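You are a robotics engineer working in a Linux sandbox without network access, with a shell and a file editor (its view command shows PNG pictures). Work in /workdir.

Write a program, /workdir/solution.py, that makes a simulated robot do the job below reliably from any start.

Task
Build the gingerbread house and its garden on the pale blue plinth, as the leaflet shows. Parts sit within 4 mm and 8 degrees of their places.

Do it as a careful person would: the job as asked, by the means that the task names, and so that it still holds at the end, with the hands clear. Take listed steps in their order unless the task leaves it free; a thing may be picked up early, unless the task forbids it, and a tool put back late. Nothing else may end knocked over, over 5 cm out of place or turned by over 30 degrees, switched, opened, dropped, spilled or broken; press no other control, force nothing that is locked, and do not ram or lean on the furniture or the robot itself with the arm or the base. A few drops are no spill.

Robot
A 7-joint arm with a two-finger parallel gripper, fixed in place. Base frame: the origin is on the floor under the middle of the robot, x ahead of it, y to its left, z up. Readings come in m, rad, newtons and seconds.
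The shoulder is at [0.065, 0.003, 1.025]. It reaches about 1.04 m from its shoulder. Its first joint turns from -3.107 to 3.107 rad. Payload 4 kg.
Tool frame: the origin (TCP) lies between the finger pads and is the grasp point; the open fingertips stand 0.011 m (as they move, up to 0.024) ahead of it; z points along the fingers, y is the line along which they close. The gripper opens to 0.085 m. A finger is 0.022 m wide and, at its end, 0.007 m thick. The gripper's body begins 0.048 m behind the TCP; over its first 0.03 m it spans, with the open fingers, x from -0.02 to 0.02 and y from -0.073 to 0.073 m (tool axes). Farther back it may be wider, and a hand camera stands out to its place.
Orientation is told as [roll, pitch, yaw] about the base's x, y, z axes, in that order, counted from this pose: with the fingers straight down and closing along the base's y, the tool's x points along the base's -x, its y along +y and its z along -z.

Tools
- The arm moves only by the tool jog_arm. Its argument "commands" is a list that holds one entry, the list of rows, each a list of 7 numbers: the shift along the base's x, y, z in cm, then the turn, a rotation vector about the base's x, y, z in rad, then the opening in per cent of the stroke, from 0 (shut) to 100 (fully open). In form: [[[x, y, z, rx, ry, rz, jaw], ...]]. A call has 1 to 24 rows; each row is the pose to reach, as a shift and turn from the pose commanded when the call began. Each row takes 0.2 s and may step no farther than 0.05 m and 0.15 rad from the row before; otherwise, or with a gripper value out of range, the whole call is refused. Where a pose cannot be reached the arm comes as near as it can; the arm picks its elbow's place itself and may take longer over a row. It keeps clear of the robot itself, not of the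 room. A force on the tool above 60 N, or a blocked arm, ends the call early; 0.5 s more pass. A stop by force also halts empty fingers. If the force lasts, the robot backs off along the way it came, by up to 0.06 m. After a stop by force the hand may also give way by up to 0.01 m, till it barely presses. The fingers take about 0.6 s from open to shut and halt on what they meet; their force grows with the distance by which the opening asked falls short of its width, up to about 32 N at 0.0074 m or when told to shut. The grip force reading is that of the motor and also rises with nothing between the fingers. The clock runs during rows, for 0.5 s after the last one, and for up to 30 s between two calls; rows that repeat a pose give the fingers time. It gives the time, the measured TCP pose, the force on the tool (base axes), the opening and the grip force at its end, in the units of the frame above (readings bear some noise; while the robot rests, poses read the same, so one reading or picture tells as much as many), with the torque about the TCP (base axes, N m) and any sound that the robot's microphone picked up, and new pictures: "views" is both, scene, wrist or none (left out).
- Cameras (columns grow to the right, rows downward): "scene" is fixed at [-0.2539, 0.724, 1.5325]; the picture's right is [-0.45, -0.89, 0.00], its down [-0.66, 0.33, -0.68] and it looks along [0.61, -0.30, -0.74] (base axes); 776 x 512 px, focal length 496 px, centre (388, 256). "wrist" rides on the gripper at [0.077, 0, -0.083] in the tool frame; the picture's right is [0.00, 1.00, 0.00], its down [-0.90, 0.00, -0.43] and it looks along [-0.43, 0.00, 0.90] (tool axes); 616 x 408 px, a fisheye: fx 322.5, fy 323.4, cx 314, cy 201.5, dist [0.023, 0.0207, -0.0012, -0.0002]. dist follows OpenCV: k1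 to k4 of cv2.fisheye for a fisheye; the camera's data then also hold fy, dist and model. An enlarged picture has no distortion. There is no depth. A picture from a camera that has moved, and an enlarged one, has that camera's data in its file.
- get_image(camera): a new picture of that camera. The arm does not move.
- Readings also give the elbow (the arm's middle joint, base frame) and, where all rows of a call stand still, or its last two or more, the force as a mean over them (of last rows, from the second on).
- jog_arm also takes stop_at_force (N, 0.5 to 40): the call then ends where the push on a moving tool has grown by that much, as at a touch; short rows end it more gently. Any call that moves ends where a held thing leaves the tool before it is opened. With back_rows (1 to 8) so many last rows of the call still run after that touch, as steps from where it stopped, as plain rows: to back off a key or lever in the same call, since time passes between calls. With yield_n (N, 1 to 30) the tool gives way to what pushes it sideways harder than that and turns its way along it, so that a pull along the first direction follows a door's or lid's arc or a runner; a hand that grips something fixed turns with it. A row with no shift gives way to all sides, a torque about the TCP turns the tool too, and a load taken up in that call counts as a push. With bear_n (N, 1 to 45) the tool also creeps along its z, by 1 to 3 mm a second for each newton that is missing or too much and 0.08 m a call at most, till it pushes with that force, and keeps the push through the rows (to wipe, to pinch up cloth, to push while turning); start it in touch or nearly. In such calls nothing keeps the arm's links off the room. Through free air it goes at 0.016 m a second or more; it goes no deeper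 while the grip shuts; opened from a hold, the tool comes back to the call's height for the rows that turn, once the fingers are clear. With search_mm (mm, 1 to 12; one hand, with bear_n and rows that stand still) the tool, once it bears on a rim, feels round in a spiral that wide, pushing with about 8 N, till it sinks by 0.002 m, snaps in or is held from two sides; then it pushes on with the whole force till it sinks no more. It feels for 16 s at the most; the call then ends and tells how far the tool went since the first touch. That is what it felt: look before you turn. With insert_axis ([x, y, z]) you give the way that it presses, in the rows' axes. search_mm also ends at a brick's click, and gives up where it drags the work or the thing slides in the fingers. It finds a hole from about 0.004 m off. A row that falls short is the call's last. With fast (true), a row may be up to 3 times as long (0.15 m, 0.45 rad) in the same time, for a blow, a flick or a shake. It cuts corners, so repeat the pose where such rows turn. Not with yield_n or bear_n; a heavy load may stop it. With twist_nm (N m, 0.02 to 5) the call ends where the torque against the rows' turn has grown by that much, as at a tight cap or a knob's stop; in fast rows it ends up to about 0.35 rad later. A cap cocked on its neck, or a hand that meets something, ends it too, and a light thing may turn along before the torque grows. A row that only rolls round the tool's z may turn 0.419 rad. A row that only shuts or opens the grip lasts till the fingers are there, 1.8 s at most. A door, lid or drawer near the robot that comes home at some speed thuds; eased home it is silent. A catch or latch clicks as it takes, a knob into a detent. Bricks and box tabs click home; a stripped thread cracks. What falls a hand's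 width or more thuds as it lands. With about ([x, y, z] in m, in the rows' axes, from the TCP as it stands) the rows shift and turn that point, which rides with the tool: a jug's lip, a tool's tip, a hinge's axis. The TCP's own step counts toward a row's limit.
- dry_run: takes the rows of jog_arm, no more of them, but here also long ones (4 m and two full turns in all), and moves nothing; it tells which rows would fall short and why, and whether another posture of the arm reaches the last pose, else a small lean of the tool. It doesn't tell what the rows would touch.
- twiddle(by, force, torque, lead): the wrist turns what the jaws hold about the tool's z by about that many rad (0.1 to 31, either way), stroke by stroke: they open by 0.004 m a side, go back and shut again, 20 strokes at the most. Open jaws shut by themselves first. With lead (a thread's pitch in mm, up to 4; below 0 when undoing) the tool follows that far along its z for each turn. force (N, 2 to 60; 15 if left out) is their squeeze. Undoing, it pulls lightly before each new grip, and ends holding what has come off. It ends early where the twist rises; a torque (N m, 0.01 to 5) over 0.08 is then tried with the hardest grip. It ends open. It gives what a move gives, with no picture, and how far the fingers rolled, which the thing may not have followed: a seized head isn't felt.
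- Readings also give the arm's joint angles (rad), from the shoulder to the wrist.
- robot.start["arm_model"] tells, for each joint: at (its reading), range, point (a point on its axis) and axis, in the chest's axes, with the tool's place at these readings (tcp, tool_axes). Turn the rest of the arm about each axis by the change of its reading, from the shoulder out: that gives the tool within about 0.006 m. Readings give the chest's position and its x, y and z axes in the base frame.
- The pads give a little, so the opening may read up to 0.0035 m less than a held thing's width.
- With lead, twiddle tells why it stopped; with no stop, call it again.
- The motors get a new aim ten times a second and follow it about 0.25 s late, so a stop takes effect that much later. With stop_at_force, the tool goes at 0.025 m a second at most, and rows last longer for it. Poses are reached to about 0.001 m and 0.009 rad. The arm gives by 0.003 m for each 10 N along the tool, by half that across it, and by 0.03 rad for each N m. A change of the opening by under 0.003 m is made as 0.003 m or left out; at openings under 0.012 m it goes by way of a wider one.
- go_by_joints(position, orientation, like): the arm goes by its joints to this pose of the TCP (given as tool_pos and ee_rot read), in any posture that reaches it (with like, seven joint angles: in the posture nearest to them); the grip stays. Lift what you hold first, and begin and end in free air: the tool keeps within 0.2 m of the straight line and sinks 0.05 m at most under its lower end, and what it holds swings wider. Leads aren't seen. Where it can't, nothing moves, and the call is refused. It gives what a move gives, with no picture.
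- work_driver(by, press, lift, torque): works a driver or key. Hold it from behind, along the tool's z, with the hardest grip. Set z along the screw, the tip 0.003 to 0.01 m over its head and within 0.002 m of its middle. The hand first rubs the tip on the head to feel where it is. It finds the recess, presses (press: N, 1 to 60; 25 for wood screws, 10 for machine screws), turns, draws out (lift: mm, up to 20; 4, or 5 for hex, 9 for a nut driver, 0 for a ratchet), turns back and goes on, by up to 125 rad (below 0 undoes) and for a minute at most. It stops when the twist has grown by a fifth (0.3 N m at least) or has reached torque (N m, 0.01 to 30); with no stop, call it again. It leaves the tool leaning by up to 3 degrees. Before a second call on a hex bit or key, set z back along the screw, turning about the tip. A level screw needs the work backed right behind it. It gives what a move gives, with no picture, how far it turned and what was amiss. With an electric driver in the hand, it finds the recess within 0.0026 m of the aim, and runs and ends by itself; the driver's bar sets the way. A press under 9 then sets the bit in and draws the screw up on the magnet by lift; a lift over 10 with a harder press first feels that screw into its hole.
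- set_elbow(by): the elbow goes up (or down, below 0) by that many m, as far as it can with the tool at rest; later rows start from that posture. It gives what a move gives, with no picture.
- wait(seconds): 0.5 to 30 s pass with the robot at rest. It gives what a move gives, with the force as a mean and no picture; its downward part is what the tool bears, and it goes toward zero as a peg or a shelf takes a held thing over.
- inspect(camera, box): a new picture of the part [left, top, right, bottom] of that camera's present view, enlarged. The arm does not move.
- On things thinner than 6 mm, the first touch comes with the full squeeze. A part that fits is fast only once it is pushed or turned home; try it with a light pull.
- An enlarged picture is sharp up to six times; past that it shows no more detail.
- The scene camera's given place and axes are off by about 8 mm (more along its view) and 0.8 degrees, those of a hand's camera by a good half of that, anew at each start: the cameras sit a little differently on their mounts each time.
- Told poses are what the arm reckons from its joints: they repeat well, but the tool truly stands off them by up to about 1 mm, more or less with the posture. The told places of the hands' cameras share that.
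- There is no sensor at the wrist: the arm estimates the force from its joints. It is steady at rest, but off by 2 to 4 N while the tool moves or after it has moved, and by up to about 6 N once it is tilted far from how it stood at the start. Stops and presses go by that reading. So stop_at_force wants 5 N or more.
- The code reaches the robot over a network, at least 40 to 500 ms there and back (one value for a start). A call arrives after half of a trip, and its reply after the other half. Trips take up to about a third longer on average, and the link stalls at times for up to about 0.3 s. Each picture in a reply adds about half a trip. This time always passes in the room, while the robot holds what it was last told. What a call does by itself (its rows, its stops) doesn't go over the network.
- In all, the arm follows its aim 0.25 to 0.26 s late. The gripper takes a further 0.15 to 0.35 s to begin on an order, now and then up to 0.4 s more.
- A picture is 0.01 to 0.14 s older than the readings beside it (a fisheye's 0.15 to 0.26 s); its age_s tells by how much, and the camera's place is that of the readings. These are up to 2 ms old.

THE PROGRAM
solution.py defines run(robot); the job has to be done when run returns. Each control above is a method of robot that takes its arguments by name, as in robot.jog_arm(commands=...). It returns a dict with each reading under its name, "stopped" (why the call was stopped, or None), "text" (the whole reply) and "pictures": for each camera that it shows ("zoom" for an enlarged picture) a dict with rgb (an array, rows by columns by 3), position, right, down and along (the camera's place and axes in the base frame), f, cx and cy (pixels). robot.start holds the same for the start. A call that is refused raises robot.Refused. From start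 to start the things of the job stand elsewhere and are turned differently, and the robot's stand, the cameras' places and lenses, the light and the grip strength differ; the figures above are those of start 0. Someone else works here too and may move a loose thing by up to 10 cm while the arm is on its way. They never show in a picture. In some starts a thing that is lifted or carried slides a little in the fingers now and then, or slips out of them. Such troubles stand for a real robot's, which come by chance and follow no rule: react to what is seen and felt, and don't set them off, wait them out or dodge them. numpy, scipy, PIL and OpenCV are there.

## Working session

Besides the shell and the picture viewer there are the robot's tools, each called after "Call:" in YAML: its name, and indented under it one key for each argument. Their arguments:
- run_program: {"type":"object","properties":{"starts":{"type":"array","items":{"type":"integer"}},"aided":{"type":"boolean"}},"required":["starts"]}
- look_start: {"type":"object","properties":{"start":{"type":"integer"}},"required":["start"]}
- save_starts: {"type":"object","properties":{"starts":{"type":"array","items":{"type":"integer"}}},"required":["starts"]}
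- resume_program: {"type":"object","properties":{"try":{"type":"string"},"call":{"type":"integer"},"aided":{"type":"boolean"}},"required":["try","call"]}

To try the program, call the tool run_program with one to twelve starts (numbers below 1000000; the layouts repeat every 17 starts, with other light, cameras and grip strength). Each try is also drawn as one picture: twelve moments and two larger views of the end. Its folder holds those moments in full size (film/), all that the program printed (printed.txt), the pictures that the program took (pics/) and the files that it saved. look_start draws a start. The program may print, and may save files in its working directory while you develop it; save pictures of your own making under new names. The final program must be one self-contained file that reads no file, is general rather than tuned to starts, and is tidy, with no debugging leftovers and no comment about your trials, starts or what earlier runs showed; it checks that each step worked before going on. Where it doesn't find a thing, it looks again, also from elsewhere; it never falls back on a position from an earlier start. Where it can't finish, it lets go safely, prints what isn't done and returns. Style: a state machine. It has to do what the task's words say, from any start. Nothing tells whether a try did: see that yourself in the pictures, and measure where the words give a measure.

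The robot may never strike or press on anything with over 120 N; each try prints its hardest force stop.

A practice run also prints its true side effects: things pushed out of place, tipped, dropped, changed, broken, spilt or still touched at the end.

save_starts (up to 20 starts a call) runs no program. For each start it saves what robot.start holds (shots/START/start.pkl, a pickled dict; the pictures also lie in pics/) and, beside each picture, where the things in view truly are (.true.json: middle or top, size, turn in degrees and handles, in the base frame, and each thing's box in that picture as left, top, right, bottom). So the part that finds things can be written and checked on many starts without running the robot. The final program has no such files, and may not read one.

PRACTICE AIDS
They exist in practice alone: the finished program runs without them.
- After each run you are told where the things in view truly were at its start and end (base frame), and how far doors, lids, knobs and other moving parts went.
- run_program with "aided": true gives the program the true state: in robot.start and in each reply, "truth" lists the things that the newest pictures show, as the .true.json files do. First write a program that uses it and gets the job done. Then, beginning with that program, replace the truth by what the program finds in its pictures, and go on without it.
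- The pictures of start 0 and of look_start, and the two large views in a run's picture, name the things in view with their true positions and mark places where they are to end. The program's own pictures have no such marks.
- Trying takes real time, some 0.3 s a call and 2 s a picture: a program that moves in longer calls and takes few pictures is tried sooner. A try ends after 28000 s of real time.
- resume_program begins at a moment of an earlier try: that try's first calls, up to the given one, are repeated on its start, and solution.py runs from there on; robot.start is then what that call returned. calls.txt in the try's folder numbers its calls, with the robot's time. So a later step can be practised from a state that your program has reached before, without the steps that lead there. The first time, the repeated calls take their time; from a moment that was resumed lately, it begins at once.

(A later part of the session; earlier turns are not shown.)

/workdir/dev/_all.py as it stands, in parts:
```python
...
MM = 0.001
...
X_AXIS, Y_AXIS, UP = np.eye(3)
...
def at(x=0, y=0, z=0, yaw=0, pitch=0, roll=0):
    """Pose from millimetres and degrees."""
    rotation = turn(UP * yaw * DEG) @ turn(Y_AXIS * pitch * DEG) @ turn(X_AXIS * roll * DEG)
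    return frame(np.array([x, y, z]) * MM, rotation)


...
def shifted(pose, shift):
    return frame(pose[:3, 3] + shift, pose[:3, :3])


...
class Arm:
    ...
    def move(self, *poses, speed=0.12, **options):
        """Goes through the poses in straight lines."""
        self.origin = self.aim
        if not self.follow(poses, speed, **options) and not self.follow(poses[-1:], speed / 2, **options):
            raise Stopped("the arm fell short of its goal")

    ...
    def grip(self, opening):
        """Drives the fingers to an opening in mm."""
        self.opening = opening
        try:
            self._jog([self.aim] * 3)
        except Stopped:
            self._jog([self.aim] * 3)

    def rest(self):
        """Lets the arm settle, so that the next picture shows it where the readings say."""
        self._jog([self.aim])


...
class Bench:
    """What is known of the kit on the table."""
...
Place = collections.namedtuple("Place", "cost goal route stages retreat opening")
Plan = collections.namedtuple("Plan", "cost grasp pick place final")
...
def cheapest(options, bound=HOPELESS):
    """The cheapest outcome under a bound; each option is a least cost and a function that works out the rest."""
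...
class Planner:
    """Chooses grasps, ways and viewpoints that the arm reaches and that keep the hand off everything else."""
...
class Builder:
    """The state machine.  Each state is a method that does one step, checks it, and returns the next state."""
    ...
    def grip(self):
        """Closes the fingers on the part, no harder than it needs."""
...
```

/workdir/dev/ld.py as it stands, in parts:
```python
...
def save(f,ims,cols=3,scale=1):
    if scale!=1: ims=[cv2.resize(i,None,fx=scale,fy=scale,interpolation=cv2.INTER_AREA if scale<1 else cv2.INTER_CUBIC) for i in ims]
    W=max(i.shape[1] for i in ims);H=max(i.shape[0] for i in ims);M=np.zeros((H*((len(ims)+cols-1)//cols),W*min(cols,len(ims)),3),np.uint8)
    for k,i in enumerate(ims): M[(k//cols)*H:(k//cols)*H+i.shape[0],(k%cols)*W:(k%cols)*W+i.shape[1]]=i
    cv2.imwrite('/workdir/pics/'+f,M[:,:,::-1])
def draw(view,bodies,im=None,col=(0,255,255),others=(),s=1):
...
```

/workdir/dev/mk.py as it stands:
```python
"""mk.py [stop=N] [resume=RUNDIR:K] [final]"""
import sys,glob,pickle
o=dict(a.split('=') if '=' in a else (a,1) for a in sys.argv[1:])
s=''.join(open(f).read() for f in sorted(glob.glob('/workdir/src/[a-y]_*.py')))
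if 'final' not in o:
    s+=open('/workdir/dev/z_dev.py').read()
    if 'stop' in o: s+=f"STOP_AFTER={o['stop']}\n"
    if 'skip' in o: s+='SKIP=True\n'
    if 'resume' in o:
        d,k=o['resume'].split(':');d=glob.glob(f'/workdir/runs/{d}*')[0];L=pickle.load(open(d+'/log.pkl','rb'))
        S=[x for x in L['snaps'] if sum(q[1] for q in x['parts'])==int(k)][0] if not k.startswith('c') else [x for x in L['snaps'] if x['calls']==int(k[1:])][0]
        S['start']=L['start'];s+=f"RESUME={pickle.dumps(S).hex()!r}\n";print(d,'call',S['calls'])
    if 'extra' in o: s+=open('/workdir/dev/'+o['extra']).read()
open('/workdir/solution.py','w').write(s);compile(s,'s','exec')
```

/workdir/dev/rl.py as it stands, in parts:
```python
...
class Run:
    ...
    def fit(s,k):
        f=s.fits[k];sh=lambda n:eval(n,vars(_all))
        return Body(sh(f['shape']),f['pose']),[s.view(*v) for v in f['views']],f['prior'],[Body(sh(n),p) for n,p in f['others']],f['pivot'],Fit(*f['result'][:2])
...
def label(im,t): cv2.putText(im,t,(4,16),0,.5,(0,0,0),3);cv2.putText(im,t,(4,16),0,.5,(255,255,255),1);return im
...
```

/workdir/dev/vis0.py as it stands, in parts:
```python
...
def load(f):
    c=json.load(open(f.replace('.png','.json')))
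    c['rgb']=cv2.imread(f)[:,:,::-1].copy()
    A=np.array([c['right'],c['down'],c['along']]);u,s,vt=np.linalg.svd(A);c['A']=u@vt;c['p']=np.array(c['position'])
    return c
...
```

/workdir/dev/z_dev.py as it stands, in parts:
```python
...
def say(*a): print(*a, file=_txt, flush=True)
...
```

Call:
run_program:
  starts: [66]

```text
start 66: the program ran to its end; ended at 912 s after 584 calls; force stops 0; side effects: ginger wall2 broken; ginger lower1 broken; ginger lower2 broken; ginger child broken; picture: runs/039_start66/film.png
truly, at the start (base frame, m): candy stick middle [0.028, 0.523, 0.76], turned -45.0 degrees; window gable middle [0.279, 0.569, 0.781], turned -45.0 degrees; side wall middle [0.191, 0.658, 0.762], turned -45.0 degrees; side wall middle [0.159, 0.626, 0.762], turned -45.0 degrees; chocolate chimney middle [0.366, 0.118, 0.745], turned 145.0 degrees; door gable middle [0.247, 0.537, 0.781], turned -45.0 degrees; dark tree half middle [0.12, 0.601, 0.76], turned -45.0 degrees; dark tree half middle [0.18, 0.541, 0.76], turned -45.0 degrees; biscuit door middle [0.24, 0.481, 0.755], turned -45.0 degrees; gingerbread figure middle [0.209, 0.449, 0.763], turned -45.0 degrees; wafer fence middle [0.088, 0.569, 0.749], turned -45.0 degrees; wafer fence middle [0.148, 0.509, 0.749], turned -45.0 degrees; light tree half middle [0.431, 0.106, 0.759], turned -45.0 degrees; roof panel middle [0.543, 0.209, 0.736], turned 138.0 degrees; gumdrop middle [0.107, 0.501, 0.74], turned -131.0 degrees; light tree half middle [0.491, 0.046, 0.759], turned -45.0 degrees
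truly, at the end (base frame, m): candy stick middle [0.028, 0.523, 0.76], turned -45.0 degrees; window gable middle [0.279, 0.569, 0.781], turned -45.0 degrees; side wall middle [0.19, 0.658, 0.762], turned -45.0 degrees; side wall middle [3.641, 14.177, -59.979], turned -45.0 degrees; chocolate chimney middle [0.366, 0.118, 0.745], turned 145.0 degrees; door gable middle [0.247, 0.537, 0.781], turned -45.0 degrees; dark tree half middle [5.056, 15.591, -59.981], turned -45.0 degrees; dark tree half middle [5.763, 16.299, -59.981], turned -45.0 degrees; biscuit door middle [0.24, 0.481, 0.755], turned -45.0 degrees; gingerbread figure middle [0.209, 0.448, 0.763], turned -45.0 degrees; wafer fence middle [0.089, 0.568, 0.749], turned -45.0 degrees; wafer fence middle [0.148, 0.51, 0.749], turned -45.0 degrees; light tree half middle [0.431, 0.106, 0.759], turned -45.0 degrees; roof panel middle [0.543, 0.209, 0.736], turned 138.0 degrees; gumdrop middle [0.107, 0.5, 0.74], turned -131.0 degrees; light tree half middle [0.491, 0.046, 0.759], turned -45.0 degrees
```

```bash
cd /workdir; grep SWEEP runs/039_start66/log.txt
```

```text
SWEEP right wall 0 (-0.1):  6.8/3.0/F0.6 6.8/4.3/F0.8 6.8/4.5/F0.6 6.8/5.6/F0.6
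SWEEP right wall 0.5 (0.7):  6.8/5.0/F0.1 6.8/5.9/F-0.3 6.8/4.8/F0.3 6.8/4.7/F0.2
SWEEP right wall 1 (0.5):  6.8/4.9/F0.4 6.8/4.9/F0.4 6.8/5.4/F0.5 6.8/4.7/F0.5
SWEEP right wall 1.5 (1.4):  7.2/5.2/F-1.0 7.2/5.0/F-1.6 7.2/4.7/F-1.0 7.2/5.1/F-1.6
SWEEP right wall 2 (1.5):  7.2/5.2/F-2.4 7.2/5.1/F-2.1 7.2/4.3/F-1.5 7.2/4.7/F-1.8
SWEEP right wall 2.5 (2.4):  7.2/4.7/F-1.8 7.2/4.5/F-1.1 7.2/4.0/F-3.9 7.2/4.7/F-4.1
SWEEP right wall 3 (3.5):  7.2/4.5/F-2.7 7.6/4.3/F-3.1 6.0/0.0/F0.9 6.0/0.1/F1.1
SWEEP left wall 0 (-0.2):  7.2/2.7/F0.1 7.2/4.9/F0.2 6.8/4.9/F0.4 6.8/5.3/F0.1
SWEEP left wall -0.5 (-0.2):  6.8/4.4/F0.4 6.8/5.6/F0.2 6.8/5.4/F0.4 6.8/5.4/F0.2
SWEEP left wall -1 (-0.4):  6.8/5.2/F-0.0 6.8/5.3/F-0.2 6.8/5.5/F-0.3 6.8/4.9/F0.1
SWEEP left wall -1.5 (-1.2):  6.8/4.9/F-0.5 6.8/5.2/F-0.6 6.8/5.2/F-0.4 6.8/5.3/F-0.6
SWEEP left wall -2 (-2.1):  7.2/5.0/F0.9 7.2/5.1/F0.1 7.2/4.9/F0.8 7.2/4.9/F1.1
SWEEP left wall -2.5 (-2.4):  7.2/4.9/F2.2 7.2/5.0/F2.6 7.2/4.7/F3.4 7.2/5.1/F1.7
SWEEP left wall -3 (-2.9):  7.2/5.0/F2.0 7.2/4.9/F2.7 7.2/4.5/F2.4 7.2/4.1/F2.6
SWEEP right dark tree half 0 (-0.1):  7.2/4.3/F1.1 6.8/4.6/F1.1 6.8/4.1/F1.1 6.8/4.5/F0.8
SWEEP right dark tree half -0.5 (-0.1):  6.8/3.8/F1.1 6.8/4.1/F1.1 6.8/4.4/F1.2 6.8/4.8/F1.2
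SWEEP right dark tree half -1 (-0.9):  6.8/4.0/F0.6 6.8/4.0/F0.5 6.8/4.7/F0.4 6.8/4.4/F0.6
SWEEP right dark tree half -1.5 (-1.0):  6.8/4.1/F0.7 6.8/4.3/F0.6 6.8/4.6/F0.5 6.8/4.3/F0.7
SWEEP right dark tree half -2 (-2.2):  7.2/3.8/F1.8 7.2/4.1/F1.1 7.2/3.9/F2.4 7.2/4.3/F1.8
SWEEP right dark tree half -2.5 (-2.5):  7.2/4.2/F2.4 7.2/4.3/F2.8 12.8/26.5/F0.7
SWEEP BROKEN
SWEEP left dark tree half 0 (0.1):  6.8/1.4/F-0.3 6.8/4.0/F-0.1 6.8/4.1/F-0.1 6.8/3.9/F-0.1
SWEEP left dark tree half 0.5 (0.1):  6.8/4.2/F0.1 6.8/4.9/F-0.2 6.8/4.3/F-0.1 6.8/4.2/F-0.0
SWEEP left dark tree half 1 (1.3):  7.2/4.6/F-0.5 6.8/4.4/F0.5 6.8/4.6/F0.6 6.8/4.0/F0.6
SWEEP left dark tree half 1.5 (1.8):  7.2/4.2/F-2.0 6.8/4.2/F-2.2 7.2/4.3/F-1.1 7.2/4.8/F-2.3
SWEEP left dark tree half 2 (1.3):  7.2/4.2/F-2.5 7.2/4.2/F-3.4 7.2/4.7/F-3.1 7.2/2.5/F-1.9
SWEEP left dark tree half 2.5 (2.1):  7.2/4.3/F-3.2 7.2/4.2/F-2.1 9.2/22.4/F-0.1
SWEEP BROKEN
SWEEP door 0 (0.3):  6.8/2.7/F0.3 6.8/3.8/F0.1 6.8/4.7/F0.1 6.8/4.6/F0.2
SWEEP door -0.5 (-0.8):  6.8/5.5/F0.6 7.2/4.7/F0.4 7.2/5.2/F0.6 7.2/5.0/F0.6
SWEEP door -1 (-0.8):  7.2/5.1/F0.6 7.2/5.1/F0.5 7.2/5.4/F0.5 7.2/5.8/F0.5
SWEEP door -1.5 (-1.7):  6.8/5.4/F1.9 6.8/5.0/F1.1 7.2/5.2/F0.8 7.2/5.3/F0.8
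SWEEP door -2 (-2.2):  7.2/4.8/F2.2 6.8/4.9/F0.8 7.2/5.1/F2.0 6.8/5.2/F-0.2
SWEEP door -2.5 (-2.5):  7.2/4.8/F0.6 7.2/5.1/F1.6 7.2/4.5/F1.1 7.2/4.6/F2.0
SWEEP door -3 (-2.6):  7.2/5.4/F3.0 7.2/4.9/F1.6 7.2/5.2/F2.7 7.2/5.4/F2.5
SWEEP figure 0 (0.2):  6.8/5.7/F-0.4 6.8/4.8/F-0.4 6.8/4.4/F-0.5 6.8/3.9/F-0.4
SWEEP figure 0.5 (0.2):  6.8/4.1/F-0.4 6.8/4.0/F-0.5 6.8/4.8/F-0.4 6.8/3.8/F-0.5
SWEEP figure 1 (1.4):  7.2/4.2/F-2.8 7.2/3.8/F-1.3 6.8/4.0/F-1.2 6.8/3.8/F-1.1
SWEEP figure 1.5 (1.7):  7.2/4.6/F-2.8 7.2/3.8/F-2.5 7.2/3.6/F-1.9 7.2/3.6/F-1.0
SWEEP figure 2 (1.6):  7.2/3.6/F-3.7 7.2/4.3/F-3.2 7.2/2.7/F-1.8 7.2/33.3/F-2.1
SWEEP BROKEN
SWEEP right fence 0 (-0.1):  7.2/0.1/F0.1 6.8/2.8/F-0.0 6.8/4.5/F0.1 6.8/4.6/F0.1
SWEEP right fence -0.5 (-0.1):  6.8/4.2/F0.6 6.8/4.9/F0.3 6.8/4.3/F0.6 6.8/5.3/F0.4
SWEEP right fence -1 (-0.1):  6.8/4.5/F-0.5 6.8/4.6/F-0.5 6.8/5.2/F-0.6 6.8/4.8/F-0.4
SWEEP right fence -1.5 (-1.6):  6.8/4.8/F1.5 6.8/4.6/F1.5 6.8/5.5/F-0.4 6.8/4.9/F-0.6
SWEEP right fence -2 (-2.0):  6.8/4.8/F1.4 6.8/4.8/F1.3 6.8/4.5/F1.5 6.8/5.1/F3.0
SWEEP right fence -2.5 (-2.3):  6.8/4.1/F1.9 6.8/4.7/F1.5 6.8/4.7/F1.8 6.8/4.8/F1.6
SWEEP right fence -3 (-3.0):  6.8/4.8/F2.0 6.8/5.2/F0.7 6.8/5.1/F1.3 6.8/4.7/F1.9
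SWEEP left fence 0 (0.3):  6.8/4.3/F-1.4 6.8/4.6/F-1.4 6.8/4.7/F-1.5 6.8/4.5/F-1.2
SWEEP left fence 0.5 (0.3):  6.8/5.1/F-1.3 6.8/4.8/F-1.5 6.8/4.4/F-1.2 6.8/4.6/F-1.3
SWEEP left fence 1 (1.2):  6.8/4.9/F-2.3 6.8/5.0/F-2.2 6.8/4.4/F-0.8 6.8/5.2/F-0.8
SWEEP left fence 1.5 (1.7):  6.8/4.5/F-4.0 6.8/5.0/F-3.9 6.8/4.8/F-3.5 6.8/4.2/F-4.0
SWEEP left fence 2 (1.1):  6.8/4.8/F-3.0 6.8/5.1/F-2.5 6.8/5.1/F-3.7 6.8/4.9/F-3.1
SWEEP left fence 2.5 (2.6):  6.8/4.5/F-2.8 6.8/4.7/F-3.6 6.8/5.1/F-2.9 6.8/4.4/F-3.5
SWEEP left fence 3 (3.0):  6.8/4.4/F-2.5 6.8/4.8/F-3.9 6.8/5.0/F-3.2 6.8/4.7/F-3.2
```

```bash
cd /workdir/dev; cat > t58.py <<'E'
from rl import *
ims=[]
for name,ks in (('036_start66',(238,239,251)),('030_start66',None),('029_start66',None),('036_start83',None)):
    R=Run(name)
    if ks is None: ks=[k for k,f in enumerate(R.fits) if f['part']=='right fence' and f['state']=='grip'][:1]
    for k in ks:
        b,V,prior,O,pv,r=R.fit(k);v=V[0]
        im=np.clip(v.rgb*1.8,0,255).astype(np.uint8);im=draw(v,v.blockers[:1],im,(255,255,0))
        ims.append(label(cv2.resize(im,(500,500)),f'{name} {k} w{R.L["views"][R.fits[k]["views"][0][0]]["width"]:.1f}'))
save('m.png',ims,3)
E
python t58.py; grep -n "ask\|release\|grip " ../runs/036_start66/log.txt | awk -F: '$1>560' | sed -n 1,40p | cut -c1-110 | grep -B12 -A1 "9.2/21.6"
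```

```text
(no output)
```

View /workdir/pics/m.png

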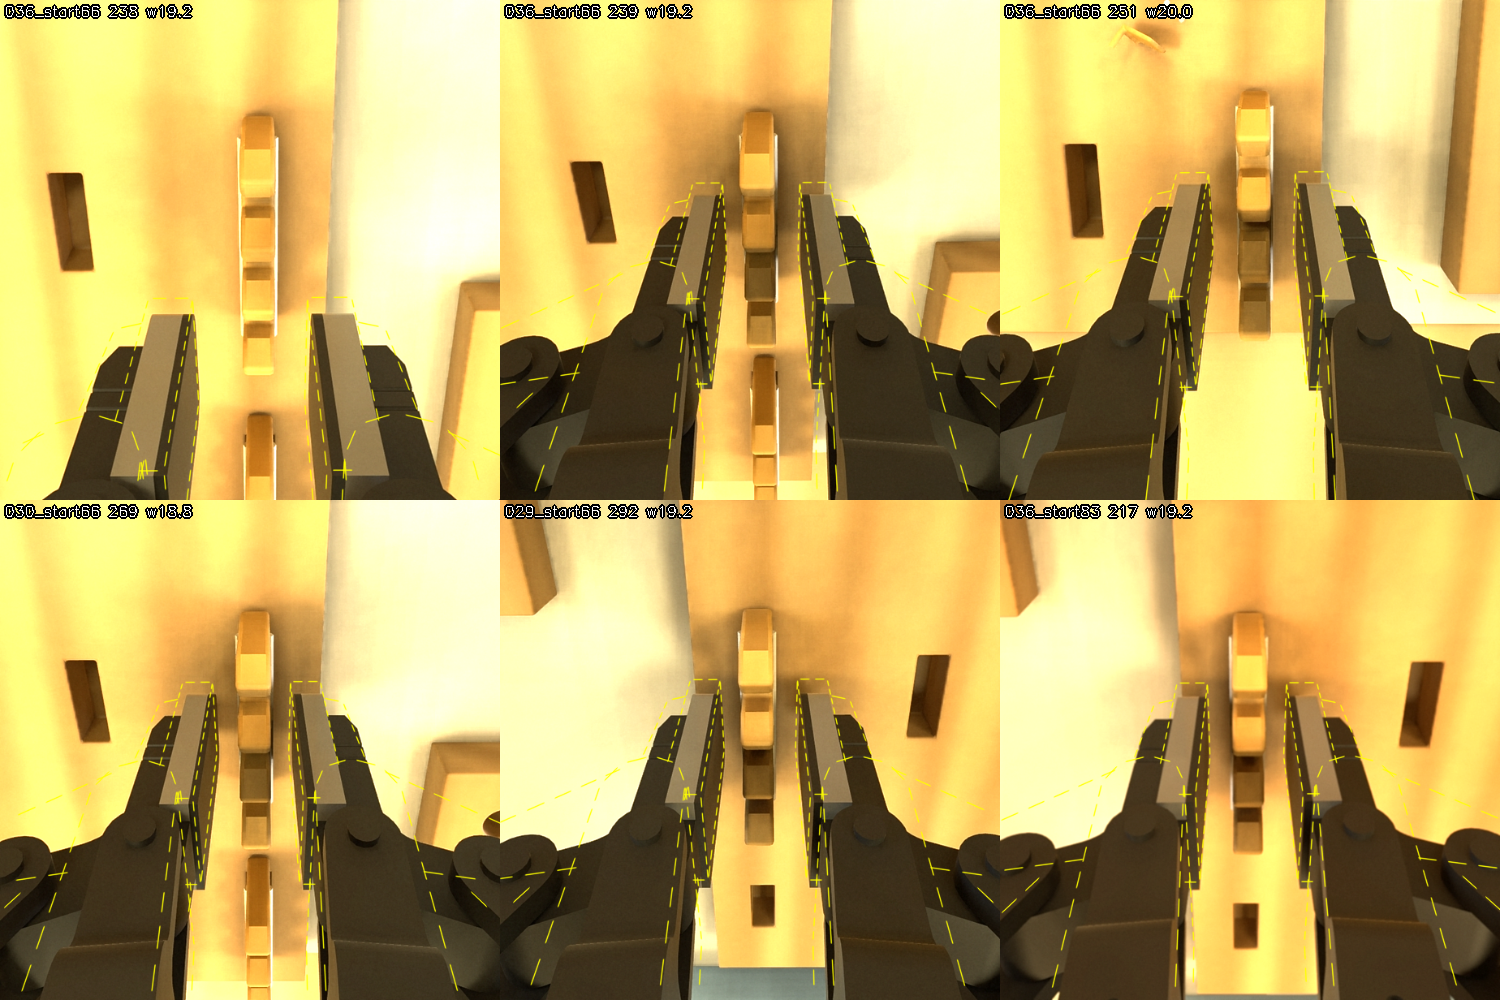

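```bash
cd /workdir; cat > dev/p_grip.py <<'E'
SEQ = None
def run(robot):
    def g(o, n=3):
        r = robot.jog_arm(commands=[[[0, 0, 0, 0, 0, 0, 100 * o / 85]] * n])
        print(o, r['time_s'], r['gripper_width'], r['grip_force'], r['contact_force'], r.get('sound'), r['text'][:150].replace('\n', ' ') if r['grip_force'] > 12 else '')
    for o in SEQ: g(o)
E
sed 's/SEQ = None/SEQ = [6.15]/' dev/p_grip.py > solution.py
```

```text
(no output)
```

Call:
resume_program:
  try: "036_start66"
  call: 869

```text
start 66: the program ran to its end; ended at 1173 s after 1 calls; force stops 0; side effects: ginger fence2 is still touched; picture: runs/040_start66/film.png
truly, at the start (base frame, m): candy stick middle [0.028, 0.523, 0.76], turned -45.0 degrees; window gable middle [0.279, 0.569, 0.781], turned -45.0 degrees; side wall middle [0.191, 0.658, 0.762], turned -45.0 degrees; side wall middle [0.159, 0.626, 0.762], turned -45.0 degrees; chocolate chimney middle [0.366, 0.118, 0.745], turned 145.0 degrees; door gable middle [0.247, 0.537, 0.781], turned -45.0 degrees; dark tree half middle [0.12, 0.601, 0.76], turned -45.0 degrees; dark tree half middle [0.18, 0.541, 0.76], turned -45.0 degrees; biscuit door middle [0.24, 0.481, 0.755], turned -45.0 degrees; gingerbread figure middle [0.209, 0.449, 0.763], turned -45.0 degrees; wafer fence middle [0.088, 0.569, 0.749], turned -45.0 degrees; wafer fence middle [0.148, 0.509, 0.749], turned -45.0 degrees; light tree half middle [0.431, 0.106, 0.759], turned -45.0 degrees; roof panel middle [0.543, 0.209, 0.736], turned 138.0 degrees; gumdrop middle [0.107, 0.501, 0.74], turned -131.0 degrees; light tree half middle [0.491, 0.046, 0.759], turned -45.0 degrees
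truly, at the end (base frame, m): candy stick middle [0.293, 0.293, 0.761], turned 45.0 degrees; window gable middle [0.43, 0.388, 0.783], turned -45.0 degrees; side wall middle [0.429, 0.321, 0.763], turned 45.0 degrees; chocolate chimney middle [0.419, 0.376, 0.851], turned 135.0 degrees; door gable middle [0.363, 0.321, 0.782], turned -45.0 degrees; dark tree half middle [0.328, 0.436, 0.761], turned 135.0 degrees; dark tree half middle [0.478, 0.286, 0.761], turned -45.0 degrees; biscuit door middle [0.359, 0.291, 0.756], turned -135.0 degrees; gingerbread figure middle [0.294, 0.357, 0.764], turned -45.0 degrees; wafer fence middle [0.088, 0.569, 0.749], turned -45.0 degrees; wafer fence middle [0.148, 0.509, 0.749], turned -45.0 degrees; light tree half middle [0.328, 0.436, 0.775], turned 45.0 degrees; roof panel middle [0.372, 0.377, 0.824], turned -45.0 degrees; gumdrop middle [0.395, 0.253, 0.744], turned -152.0 degrees; light tree half middle [0.478, 0.286, 0.775], turned 45.0 degrees; roof panel middle [0.42, 0.33, 0.824], turned -45.0 degrees
6.15 1173.1 0.0068 2.1 [1.0, -0.8, -1.0] None
```

```bash
cd /workdir; cat > solution.py <<'E'
def run(robot):
    def g(o, n=3):
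        r = robot.jog_arm(commands=[[[0, 0, 0, 0, 0, 0, 100 * o / 85]] * n])
        return f"{r['gripper_width']*1000:.1f}/{r['grip_force']:.1f}"
    def cyc(o, back, n, wait=0):
        s = f'ask {o} from {back} wait {wait}: '
        for k in range(n):
            b = g(back)
            if wait: robot.wait(seconds=wait)
            s += f' ({b[:4]}){g(o)}'
        print(s)
    print('first', g(6.4), g(6.4), g(6.4))
    cyc(6.4, 19.5, 8)
    cyc(6.4, 19.5, 4, 20)
    cyc(6.4, 13, 8)
    cyc(6.4, 19.5, 4)
    cyc(6.4, 30, 6)
    cyc(6.4, 10, 8)
    for k in range(3):
        print('free', [g(o) for o in (19.5, 9, 19.5, 9, 19.5, 9, 19.5)]); cyc(6.4, 19.5, 4)
    for k in range(3):
        print('small', [g(o) for o in (19.2, 20, 20)], g(6.4)); cyc(6.4, 19.5, 3)
    cyc(6.6, 19.5, 12); cyc(6.5, 19.5, 12); cyc(6.4, 19.5, 12); cyc(6.3, 19.5, 12)
    g(20)
E
```

```text
(no output)
```

Call:
resume_program:
  try: "036_start66"
  call: 869

```text
start 66: the program ran to its end; ended at 1659 s after 255 calls; force stops 0; side effects: none; picture: runs/041_start66/film.png
truly, at the start (base frame, m): candy stick middle [0.028, 0.523, 0.76], turned -45.0 degrees; window gable middle [0.279, 0.569, 0.781], turned -45.0 degrees; side wall middle [0.191, 0.658, 0.762], turned -45.0 degrees; side wall middle [0.159, 0.626, 0.762], turned -45.0 degrees; chocolate chimney middle [0.366, 0.118, 0.745], turned 145.0 degrees; door gable middle [0.247, 0.537, 0.781], turned -45.0 degrees; dark tree half middle [0.12, 0.601, 0.76], turned -45.0 degrees; dark tree half middle [0.18, 0.541, 0.76], turned -45.0 degrees; biscuit door middle [0.24, 0.481, 0.755], turned -45.0 degrees; gingerbread figure middle [0.209, 0.449, 0.763], turned -45.0 degrees; wafer fence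 middle [0.088, 0.569, 0.749], turned -45.0 degrees; wafer fence middle [0.148, 0.509, 0.749], turned -45.0 degrees; light tree half middle [0.431, 0.106, 0.759], turned -45.0 degrees; roof panel middle [0.543, 0.209, 0.736], turned 138.0 degrees; gumdrop middle [0.107, 0.501, 0.74], turned -131.0 degrees; light tree half middle [0.491, 0.046, 0.759], turned -45.0 degrees
truly, at the end (base frame, m): candy stick middle [0.293, 0.293, 0.761], turned 45.0 degrees; window gable middle [0.43, 0.387, 0.783], turned -45.0 degrees; side wall middle [0.429, 0.321, 0.763], turned 45.0 degrees; chocolate chimney middle [0.419, 0.376, 0.851], turned 135.0 degrees; door gable middle [0.363, 0.321, 0.782], turned -45.0 degrees; dark tree half middle [0.328, 0.436, 0.761], turned 135.0 degrees; dark tree half middle [0.478, 0.286, 0.761], turned -45.0 degrees; biscuit door middle [0.359, 0.291, 0.756], turned -135.0 degrees; gingerbread figure middle [0.294, 0.357, 0.764], turned -45.0 degrees; wafer fence middle [0.088, 0.569, 0.749], turned -45.0 degrees; wafer fence middle [0.149, 0.508, 0.749], turned -45.0 degrees; light tree half middle [0.328, 0.436, 0.775], turned 45.0 degrees; roof panel middle [0.372, 0.377, 0.824], turned -45.0 degrees; gumdrop middle [0.395, 0.253, 0.744], turned -152.0 degrees; light tree half middle [0.478, 0.286, 0.775], turned 45.0 degrees; roof panel middle [0.42, 0.329, 0.824], turned -45.0 degrees
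first 6.8/2.9 6.8/3.2 6.8/2.6
ask 6.4 from 19.5 wait 0:  (20.0)6.8/3.7 (19.6)6.8/4.7 (19.6)6.8/4.6 (19.6)6.8/4.4 (19.6)6.8/4.9 (19.6)6.8/4.9 (19.6)6.8/4.7 (19.6)6.8/4.5
ask 6.4 from 19.5 wait 20:  (19.6)6.8/4.8 (19.6)6.8/4.8 (19.6)6.8/4.8 (19.6)6.8/4.9
ask 6.4 from 13 wait 0:  (12.8)6.8/4.9 (12.8)6.8/4.5 (12.8)6.8/4.6 (12.8)6.8/4.5 (12.8)6.8/4.8 (12.8)6.8/4.3 (12.8)6.8/4.4 (12.8)6.8/5.2
ask 6.4 from 19.5 wait 0:  (19.6)6.8/4.8 (19.6)6.8/4.6 (19.6)6.8/4.8 (19.6)6.8/5.3
ask 6.4 from 30 wait 0:  (29.6)6.8/4.9 (29.6)6.8/4.7 (29.6)6.8/5.4 (29.6)6.8/4.7 (29.6)6.8/4.6 (29.6)6.8/5.0
ask 6.4 from 10 wait 0:  (9.6/)6.8/4.5 (9.6/)7.2/0.1 (10.0)6.8/0.6 (10.0)6.8/3.8 (9.6/)7.2/0.0 (10.4)6.8/0.9 (10.0)6.8/3.5 (9.6/)6.8/3.1
free ['19.6/0.1', '9.6/0.0', '19.6/0.0', '9.2/0.1', '19.2/0.1', '8.8/0.2', '20.0/0.0']
ask 6.4 from 19.5 wait 0:  (20.0)6.8/3.5 (19.6)6.8/4.7 (19.6)6.8/4.9 (19.6)6.8/4.7
free ['19.6/0.0', '9.6/0.1', '19.6/0.1', '9.2/0.1', '19.2/0.0', '8.4/0.0', '19.6/0.0']
ask 6.4 from 19.5 wait 0:  (19.6)6.8/0.1 (18.8)6.8/2.5 (20.0)6.8/3.9 (19.6)6.8/4.5
free ['19.6/0.0', '9.6/0.0', '19.6/0.1', '9.2/0.1', '19.2/0.0', '8.4/0.1', '19.6/0.1']
ask 6.4 from 19.5 wait 0:  (19.6)7.2/0.1 (19.2)6.8/2.1 (20.0)6.8/3.7 (19.6)6.8/4.6
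small ['18.8/0.1', '18.8/0.1', '18.8/0.0'] 6.8/4.5
ask 6.4 from 19.5 wait 0:  (19.6)6.8/4.6 (19.6)6.8/4.7 (19.6)6.8/4.6
small ['18.8/0.0', '18.8/0.0', '18.8/0.1'] 6.8/4.1
ask 6.4 from 19.5 wait 0:  (19.6)6.8/4.5 (19.6)6.8/4.9 (19.6)6.8/4.8
small ['18.8/0.1', '18.8/0.0', '18.8/0.0'] 6.8/4.3
ask 6.4 from 19.5 wait 0:  (19.6)6.8/4.9 (19.6)6.8/4.7 (19.6)6.8/4.7
ask 6.6 from 19.5 wait 0:  (19.6)7.6/0.0 (19.6)7.2/0.1 (19.2)6.8/2.1 (20.0)6.8/3.6 (19.6)6.8/3.5 (19.6)7.6/0.1 (19.6)7.2/0.0 (19.2)6.8/1.3 (20.0)6.8/4.4 (19.6)6.8/4.5 (19.6)7.6/0.0 (19.6)7.2/0.1
ask 6.5 from 19.5 wait 0:  (19.2)6.8/1.4 (20.0)6.8/3.4 (19.6)6.8/4.5 (19.6)6.8/4.2 (19.6)6.8/5.0 (19.6)6.8/3.8 (19.6)6.8/4.6 (19.6)6.8/4.9 (19.6)6.8/5.0 (19.6)6.8/4.7 (19.6)6.8/4.7 (19.6)6.8/4.4
ask 6.4 from 19.5 wait 0:  (19.6)6.8/4.6 (19.6)6.8/4.8 (19.6)6.8/4.6 (19.6)6.8/4.2 (19.6)6.8/4.7 (19.6)6.8/5.1 (19.6)6.8/4.8 (19.6)6.8/4.8 (19.6)6.8/4.8 (19.6)6.8/4.6 (19.6)6.8/4.7 (19.6)6.8/4.8
ask 6.3 from 19.5 wait 0:  (19.6)6.8/4.5 (19.6)6.8/4.6 (19.6)6.8/4.7 (19.6)6.8/5.1 (19.6)6.8/4.6 (19.6)6.8/4.8 (19.6)6.8/5.1 (19.6)6.8/4.8 (19.6)6.8/4.2 (19.6)6.8/5.0 (19.6)6.8/5.0 (19.6)6.8/4.7
```

```bash
cd /workdir; cat > solution.py <<'E'
def run(robot):
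    last = {}
    def g(o, n=3):
        r = robot.jog_arm(commands=[[[0, 0, 0, 0, 0, 0, 100 * o / 85]] * n]); last.update(r)
        return f"{r['gripper_width']*1000:.1f}/{r['grip_force']:.1f}"
    for ask in (6.45, 6.3, 6.15, 6.05, 5.95, 5.85, 5.75, 5.6):
        s = f'ask {ask}: '
        for k in range(6):
            for n in range(6):
                g(19.5); g(9)
                if last['gripper_width'] < .0086: break
            g(19.2); s += f' {n}>{g(ask)}'
            if last['grip_force'] > 12 or last['gripper_width'] > .008: print(s, 'BROKEN'); return
        print(s)
    g(20)
E
```

```text
(no output)
```

Call:
resume_program:
  try: "036_start66"
  call: 869

```text
start 66: the program ran to its end; ended at 1653 s after 294 calls; force stops 0; side effects: ginger fence2 broken; bit~0/0 is still touched; picture: runs/042_start66/film.png
truly, at the start (base frame, m): candy stick middle [0.028, 0.523, 0.76], turned -45.0 degrees; window gable middle [0.279, 0.569, 0.781], turned -45.0 degrees; side wall middle [0.191, 0.658, 0.762], turned -45.0 degrees; side wall middle [0.159, 0.626, 0.762], turned -45.0 degrees; chocolate chimney middle [0.366, 0.118, 0.745], turned 145.0 degrees; door gable middle [0.247, 0.537, 0.781], turned -45.0 degrees; dark tree half middle [0.12, 0.601, 0.76], turned -45.0 degrees; dark tree half middle [0.18, 0.541, 0.76], turned -45.0 degrees; biscuit door middle [0.24, 0.481, 0.755], turned -45.0 degrees; gingerbread figure middle [0.209, 0.449, 0.763], turned -45.0 degrees; wafer fence middle [0.088, 0.569, 0.749], turned -45.0 degrees; wafer fence middle [0.148, 0.509, 0.749], turned -45.0 degrees; light tree half middle [0.431, 0.106, 0.759], turned -45.0 degrees; roof panel middle [0.543, 0.209, 0.736],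 turned 138.0 degrees; gumdrop middle [0.107, 0.501, 0.74], turned -131.0 degrees; light tree half middle [0.491, 0.046, 0.759], turned -45.0 degrees
truly, at the end (base frame, m): candy stick middle [0.293, 0.293, 0.761], turned 45.0 degrees; window gable middle [0.43, 0.388, 0.783], turned -45.0 degrees; side wall middle [0.429, 0.321, 0.763], turned 45.0 degrees; chocolate chimney middle [0.419, 0.376, 0.851], turned 135.0 degrees; door gable middle [0.363, 0.321, 0.782], turned -45.0 degrees; dark tree half middle [0.328, 0.436, 0.761], turned 135.0 degrees; dark tree half middle [0.478, 0.286, 0.761], turned -45.0 degrees; biscuit door middle [0.359, 0.291, 0.756], turned -135.0 degrees; gingerbread figure middle [0.294, 0.357, 0.764], turned -45.0 degrees; wafer fence middle [0.088, 0.569, 0.749], turned -45.0 degrees; wafer fence middle [8.591, 19.127, -59.992], turned -45.0 degrees; light tree half middle [0.328, 0.436, 0.775], turned 45.0 degrees; roof panel middle [0.372, 0.377, 0.824], turned -45.0 degrees; gumdrop middle [0.395, 0.253, 0.744], turned -152.0 degrees; light tree half middle [0.478, 0.286, 0.775], turned 45.0 degrees; roof panel middle [0.42, 0.33, 0.824], turned -45.0 degrees
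ask 6.45:  0>6.8/2.3 5>6.8/2.9 5>7.2/0.0 3>6.8/0.1 5>6.8/3.0 5>6.8/0.2
ask 6.3:  0>6.8/2.8 3>6.8/1.8 5>6.8/5.2 2>6.8/0.4 5>6.8/3.0 5>6.8/1.1
ask 6.15:  5>6.8/3.5 5>6.8/5.2 2>6.8/1.2 5>6.8/5.8 2>6.8/1.5 5>6.8/4.0
ask 6.05:  2>6.8/5.7 2>6.8/2.1 5>6.8/4.1 2>6.8/6.3 2>6.8/1.7 5>6.8/4.0
ask 5.95:  2>6.8/6.3 2>6.8/0.9 4>10.0/22.7 BROKEN
```

```bash
cd /workdir/dev; python - <<'E'
import pickle,collections,numpy as np
R=pickle.load(open('t57.pkl','rb'))
by=collections.defaultdict(list)
for r in R: by[r[0].split('start')[1]].append(r)
out=[]
for s,B in by.items():
    f=np.array([r[5] for r in B if r[5]<10]);out.append((np.percentile(f,85),s,len(B),sum(r[2]>0 for r in B),max(r[2] for r in B),np.median(f),f.max()))
out.sort()
for o in out[:9]+out[len(out)//2-1:len(out)//2+1]+out[-3:]: print('p85 %.1f start %s n%d retries %d most %d med %.1f max %.1f'%o)
print(len(out))
E
```

```text
p85 2.3 start 38 n31 retries 19 most 3 med 2.1 max 2.8
p85 2.4 start 48 n32 retries 20 most 2 med 1.9 max 2.8
p85 2.4 start 82 n68 retries 44 most 3 med 2.0 max 3.0
p85 2.5 start 60 n29 retries 17 most 4 med 2.0 max 2.6
p85 2.5 start 75 n28 retries 15 most 3 med 2.3 max 3.1
p85 2.5 start 36 n26 retries 14 most 2 med 2.1 max 2.7
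p85 2.6 start 90 n23 retries 11 most 2 med 2.3 max 3.0
p85 2.7 start 49 n44 retries 22 most 3 med 2.3 max 3.5
p85 2.7 start 55 n21 retries 9 most 2 med 2.4 max 3.2
p85 4.0 start 46 n13 retries 1 most 1 med 3.5 max 5.3
p85 4.0 start 37 n12 retries 0 most 0 med 3.2 max 4.4
p85 5.9 start 35 n13 retries 1 most 1 med 5.1 max 6.6
p85 6.0 start 84 n13 retries 1 most 1 med 5.0 max 6.7
p85 6.4 start 45 n13 retries 1 most 1 med 5.3 max 6.7
59
```

```bash
cd /workdir; cat > dev/x_brk3.py <<'E'
_parts0=parts_in_order
TODO=('right fence','figure','right dark tree half','door gable')
def parts_in_order():
    P=_parts0()
    for p in P: p.done = p.name not in TODO
    return P
def _pl(self,part):
    def work_out(grasp, least):
        pick=self.pick(part,part.pose,grasp,45-least)
        return pick and Plan(least+pick.cost,grasp,pick,Place(0,part.pose,[],(),None,0),False)
    return cheapest([(g.cost,functools.partial(work_out,g)) for g in part.kind.grasps])
Planner.plan=_pl
Builder.survey=lambda self,views=():self.choose
Builder.review=lambda self:None
Bench.topmost=lambda self,part:part
def _g(self):
    a=self.arm; p=self.part; broken=False; base=a.aim
    for y in (0,1.2,-1.2,0,1.5,-1.5):
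        a.move(base@at(y=y),speed=.02);a.rest()
        for n in range(4):
            a.grip(11.5+abs(y)); tight=a.width<11.2+abs(y); a.grip(19.5)
            if tight: break
        s=f'SWEEP {p.name[:11]:11} {y:4}: '
        for o in (6.5,6.45,6.4,6.35,6.3,6.25):
            a.grip(o); s+=f' {a.width:.1f}/{a.squeeze:.1f}'
            broken=a.width>8.2 or a.width<5.5 or a.squeeze>12
            a.grip(13)
            if broken: break
        say(s);a.grip(19.5)
        if broken: say('SWEEP BROKEN');break
    a.move(shifted(a.aim,70*MM*UP)); p.done=True; p.pose=None
    return self.choose
Builder.grip=_g
E
python dev/mk.py extra=x_brk3.py
```

```text
(no output)
```

Call:
run_program:
  starts: [82,45]

```text
start 82: the program ran to its end; ended at 866 s after 519 calls; force stops 0; side effects: none; picture: runs/043_start82/film.png
truly, at the start (base frame, m): candy stick middle [0.39, 0.5, 0.76], turned -90.0 degrees; window gable middle [0.6, 0.355, 0.781], turned -90.0 degrees; side wall middle [0.6, 0.48, 0.762], turned -90.0 degrees; side wall middle [0.555, 0.48, 0.762], turned -90.0 degrees; chocolate chimney middle [0.416, -0.1, 0.745], turned -85.0 degrees; door gable middle [0.555, 0.355, 0.781], turned -90.0 degrees; dark tree half middle [0.51, 0.49, 0.76], turned -90.0 degrees; dark tree half middle [0.51, 0.405, 0.76], turned -90.0 degrees; biscuit door middle [0.51, 0.32, 0.755], turned -90.0 degrees; gingerbread figure middle [0.465, 0.32, 0.763], turned -90.0 degrees; wafer fence middle [0.465, 0.49, 0.749], turned -90.0 degrees; wafer fence middle [0.465, 0.405, 0.749], turned -90.0 degrees; light tree half middle [0.38, -0.08, 0.759], turned -90.0 degrees; roof panel middle [0.55, -0.09, 0.736], turned -90.0 degrees; gumdrop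 middle [0.639, 0.545, 0.734], turned 82.0 degrees; light tree half middle [0.38, -0.165, 0.759], turned -90.0 degrees
truly, at the end (base frame, m): candy stick middle [0.39, 0.5, 0.76], turned -90.0 degrees; window gable middle [0.6, 0.355, 0.781], turned -90.0 degrees; side wall middle [0.6, 0.48, 0.762], turned -90.0 degrees; side wall middle [0.555, 0.48, 0.762], turned -90.0 degrees; chocolate chimney middle [0.416, -0.1, 0.745], turned -85.0 degrees; door gable middle [0.555, 0.355, 0.781], turned -90.0 degrees; dark tree half middle [0.51, 0.49, 0.76], turned -90.0 degrees; dark tree half middle [0.51, 0.405, 0.76], turned -90.0 degrees; biscuit door middle [0.51, 0.32, 0.755], turned -90.0 degrees; gingerbread figure middle [0.465, 0.32, 0.763], turned -90.0 degrees; wafer fence middle [0.465, 0.49, 0.749], turned -90.0 degrees; wafer fence middle [0.465, 0.406, 0.749], turned -90.0 degrees; light tree half middle [0.38, -0.08, 0.759], turned -90.0 degrees; roof panel middle [0.55, -0.09, 0.736], turned -90.0 degrees; gumdrop middle [0.639, 0.545, 0.734], turned 82.0 degrees; light tree half middle [0.38, -0.165, 0.759], turned -90.0 degrees

start 45: the program ran to its end; ended at 873 s after 590 calls; force stops 0; side effects: none; picture: runs/043_start45/film.png
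truly, at the start (base frame, m): candy stick middle [0.099, 0.523, 0.76], turned -45.0 degrees; window gable middle [0.35, 0.569, 0.781], turned -45.0 degrees; side wall middle [0.262, 0.658, 0.762], turned -45.0 degrees; side wall middle [0.23, 0.626, 0.762], turned -45.0 degrees; chocolate chimney middle [0.738, 0.051, 0.745], turned 53.0 degrees; door gable middle [0.318, 0.537, 0.781], turned -45.0 degrees; dark tree half middle [0.191, 0.601, 0.76], turned -45.0 degrees; dark tree half middle [0.251, 0.541, 0.76], turned -45.0 degrees; biscuit door middle [0.311, 0.481, 0.755], turned -45.0 degrees; gingerbread figure middle [0.279, 0.449, 0.763], turned -45.0 degrees; wafer fence middle [0.159, 0.569, 0.749], turned -45.0 degrees; wafer fence middle [0.219, 0.509, 0.749], turned -45.0 degrees; light tree half middle [0.502, 0.106, 0.759], turned -45.0 degrees; roof panel middle [0.619, 0.191, 0.736], turned -62.0 degrees; gumdrop middle [0.079, 0.676, 0.734], turned 139.0 degrees; light tree half middle [0.562, 0.046, 0.759], turned -45.0 degrees
truly, at the end (base frame, m): candy stick middle [0.099, 0.523, 0.76], turned -45.0 degrees; window gable middle [0.35, 0.569, 0.781], turned -45.0 degrees; side wall middle [0.262, 0.658, 0.762], turned -45.0 degrees; side wall middle [0.23, 0.626, 0.762], turned -45.0 degrees; chocolate chimney middle [0.738, 0.051, 0.745], turned 53.0 degrees; door gable middle [0.318, 0.538, 0.781], turned -45.0 degrees; dark tree half middle [0.191, 0.601, 0.76], turned -45.0 degrees; dark tree half middle [0.251, 0.541, 0.76], turned -45.0 degrees; biscuit door middle [0.311, 0.481, 0.755], turned -45.0 degrees; gingerbread figure middle [0.279, 0.449, 0.763], turned -45.0 degrees; wafer fence middle [0.159, 0.569, 0.749], turned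 -45.0 degrees; wafer fence middle [0.22, 0.509, 0.749], turned -45.0 degrees; light tree half middle [0.502, 0.106, 0.759], turned -45.0 degrees; roof panel middle [0.619, 0.191, 0.736], turned -62.0 degrees; gumdrop middle [0.079, 0.676, 0.734], turned 139.0 degrees; light tree half middle [0.562, 0.046, 0.759], turned -45.0 degrees
```

```bash
cd /workdir; for s in 82 45; do grep SWEEP runs/043_start$s/log.txt | cut -c7-; done
```

```text
door gable     0:  6.8/0.2 7.2/1.5 6.8/1.9 7.2/2.7 6.8/2.0 6.8/2.0
door gable   1.2:  7.2/2.4 6.8/1.9 6.8/2.3 6.8/2.2 6.8/2.1 6.8/2.3
door gable  -1.2:  7.2/2.1 7.2/2.1 7.2/1.8 7.2/2.6 7.2/1.6 7.2/2.3
door gable     0:  6.8/2.2 6.8/2.1 6.8/2.0 6.8/2.1 6.8/1.9 6.8/1.8
door gable   1.5:  6.8/2.5 6.8/2.3 6.8/2.1 6.8/1.7 6.8/2.1 6.8/2.6
door gable  -1.5:  7.2/2.1 7.2/2.0 7.2/1.4 7.2/1.8 7.2/1.9 7.2/1.6
right dark     0:  6.8/1.8 6.8/1.9 6.8/2.1 6.8/1.4 6.8/2.3 6.8/2.2
right dark   1.2:  6.8/2.4 6.8/1.5 6.8/1.9 6.8/1.9 6.8/1.4 6.8/2.4
right dark  -1.2:  7.2/2.2 6.8/1.9 6.8/2.2 6.8/2.4 6.8/1.5 6.8/2.0
right dark     0:  6.8/1.6 6.8/1.7 6.8/2.2 6.8/2.1 6.8/1.9 6.8/2.5
right dark   1.5:  6.8/2.6 6.8/2.1 6.8/2.1 6.8/2.0 6.8/1.6 6.8/1.7
right dark  -1.5:  7.2/2.7 7.2/1.6 7.2/1.4 7.2/1.4 7.2/0.9 7.2/2.4
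figure         0:  6.8/0.6 6.8/1.3 6.8/2.0 6.8/1.9 6.8/1.7 6.8/2.1
figure       1.2:  6.8/1.9 6.8/1.5 6.8/2.0 6.8/2.0 6.8/1.8 6.8/2.0
figure      -1.2:  7.2/1.9 7.2/1.0 7.2/1.8 7.2/1.2 7.2/2.0 7.2/1.7
figure         0:  6.8/2.5 6.8/1.6 6.8/1.9 6.8/1.7 6.8/2.0 6.8/1.5
figure       1.5:  7.2/2.0 6.8/1.9 6.8/1.4 6.8/1.6 6.8/2.1 6.8/2.0
figure      -1.5:  7.2/2.3 7.2/1.3 7.2/1.5 7.2/1.5 7.2/2.4 7.2/1.9
right fence    0:  6.8/1.8 6.8/2.6 6.8/2.5 6.8/2.0 6.8/2.4 6.8/2.0
right fence  1.2:  6.8/2.2 6.8/1.8 6.8/2.5 6.8/2.2 6.8/2.0 6.8/2.0
right fence -1.2:  7.2/2.0 7.2/2.1 7.2/1.3 7.6/2.1 6.8/16.5
BROKEN
door gable     0:  6.8/1.2 6.8/4.0 6.8/4.8 7.2/0.0 6.8/0.6 6.8/3.2
door gable   1.2:  6.8/4.9 7.2/0.0 6.8/1.1 7.2/3.3 7.2/5.0 7.2/5.7
door gable  -1.2:  7.2/0.1 6.8/0.7 6.8/3.3 6.8/4.9 6.8/5.3 6.8/5.6
door gable     0:  7.2/0.1 6.8/1.4 6.8/3.9 6.8/5.1 6.8/5.5 7.2/0.0
door gable   1.5:  7.2/2.2 7.2/3.3 7.2/5.0 7.2/4.9 7.2/5.6 7.2/6.3
door gable  -1.5:  7.2/0.1 7.2/1.0 7.2/3.6 6.8/4.7 6.8/5.1 6.8/5.7
right dark     0:  7.2/0.0 6.8/0.9 6.8/3.5 6.8/4.3 6.8/4.9 6.8/4.9
right dark   1.2:  7.2/5.2 6.8/4.8 6.8/4.8 7.2/4.9 6.8/4.8 6.8/5.0
right dark  -1.2:  6.8/4.8 6.8/4.6 6.8/4.5 6.8/4.9 6.8/5.0 6.8/4.6
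right dark     0:  6.8/5.2 6.8/5.0 6.8/4.9 6.8/4.6 6.8/4.7 6.8/5.1
right dark   1.5:  7.2/4.6 7.2/4.3 6.8/4.0 7.2/5.3 7.2/4.7 6.8/4.5
right dark  -1.5:  7.2/4.4 6.8/4.9 6.8/4.4 6.8/4.3 6.8/4.8 6.8/4.6
figure         0:  6.8/5.1 6.8/4.6 6.8/4.9 6.8/4.3 6.8/4.2 6.8/4.7
figure       1.2:  6.8/4.5 6.8/4.3 6.8/4.4 6.8/4.4 6.8/4.4 6.8/4.6
figure      -1.2:  7.2/4.5 7.2/5.0 7.2/4.0 6.8/4.2 6.8/4.2 6.8/4.7
figure         0:  6.8/4.4 6.8/4.3 6.8/4.8 6.8/4.7 6.8/4.7 6.8/4.2
figure       1.5:  7.2/4.3 6.8/4.4 6.8/4.7 6.8/3.9 6.8/4.1 6.8/4.6
figure      -1.5:  7.2/4.3 7.2/4.4 7.2/4.4 7.2/4.2 7.2/3.8 7.2/4.6
right fence    0:  6.8/4.1 6.8/4.9 6.8/5.1 6.8/4.8 6.8/5.4 6.8/4.7
right fence  1.2:  6.8/5.6 6.8/4.9 6.8/5.3 6.8/4.6 6.8/5.1 6.8/5.0
right fence -1.2:  7.2/5.3 6.8/5.0 6.8/5.4 6.8/4.8 6.8/4.8 6.8/5.1
right fence    0:  6.8/4.9 6.8/5.2 6.8/5.2 6.8/4.8 6.8/4.7 6.8/4.7
right fence  1.5:  6.8/4.9 6.8/4.6 6.8/5.7 6.8/4.8 6.8/5.3 6.8/5.1
right fence -1.5:  6.8/5.2 6.8/5.0 6.8/5.5 6.8/5.1 6.8/5.5 6.8/4.9
```

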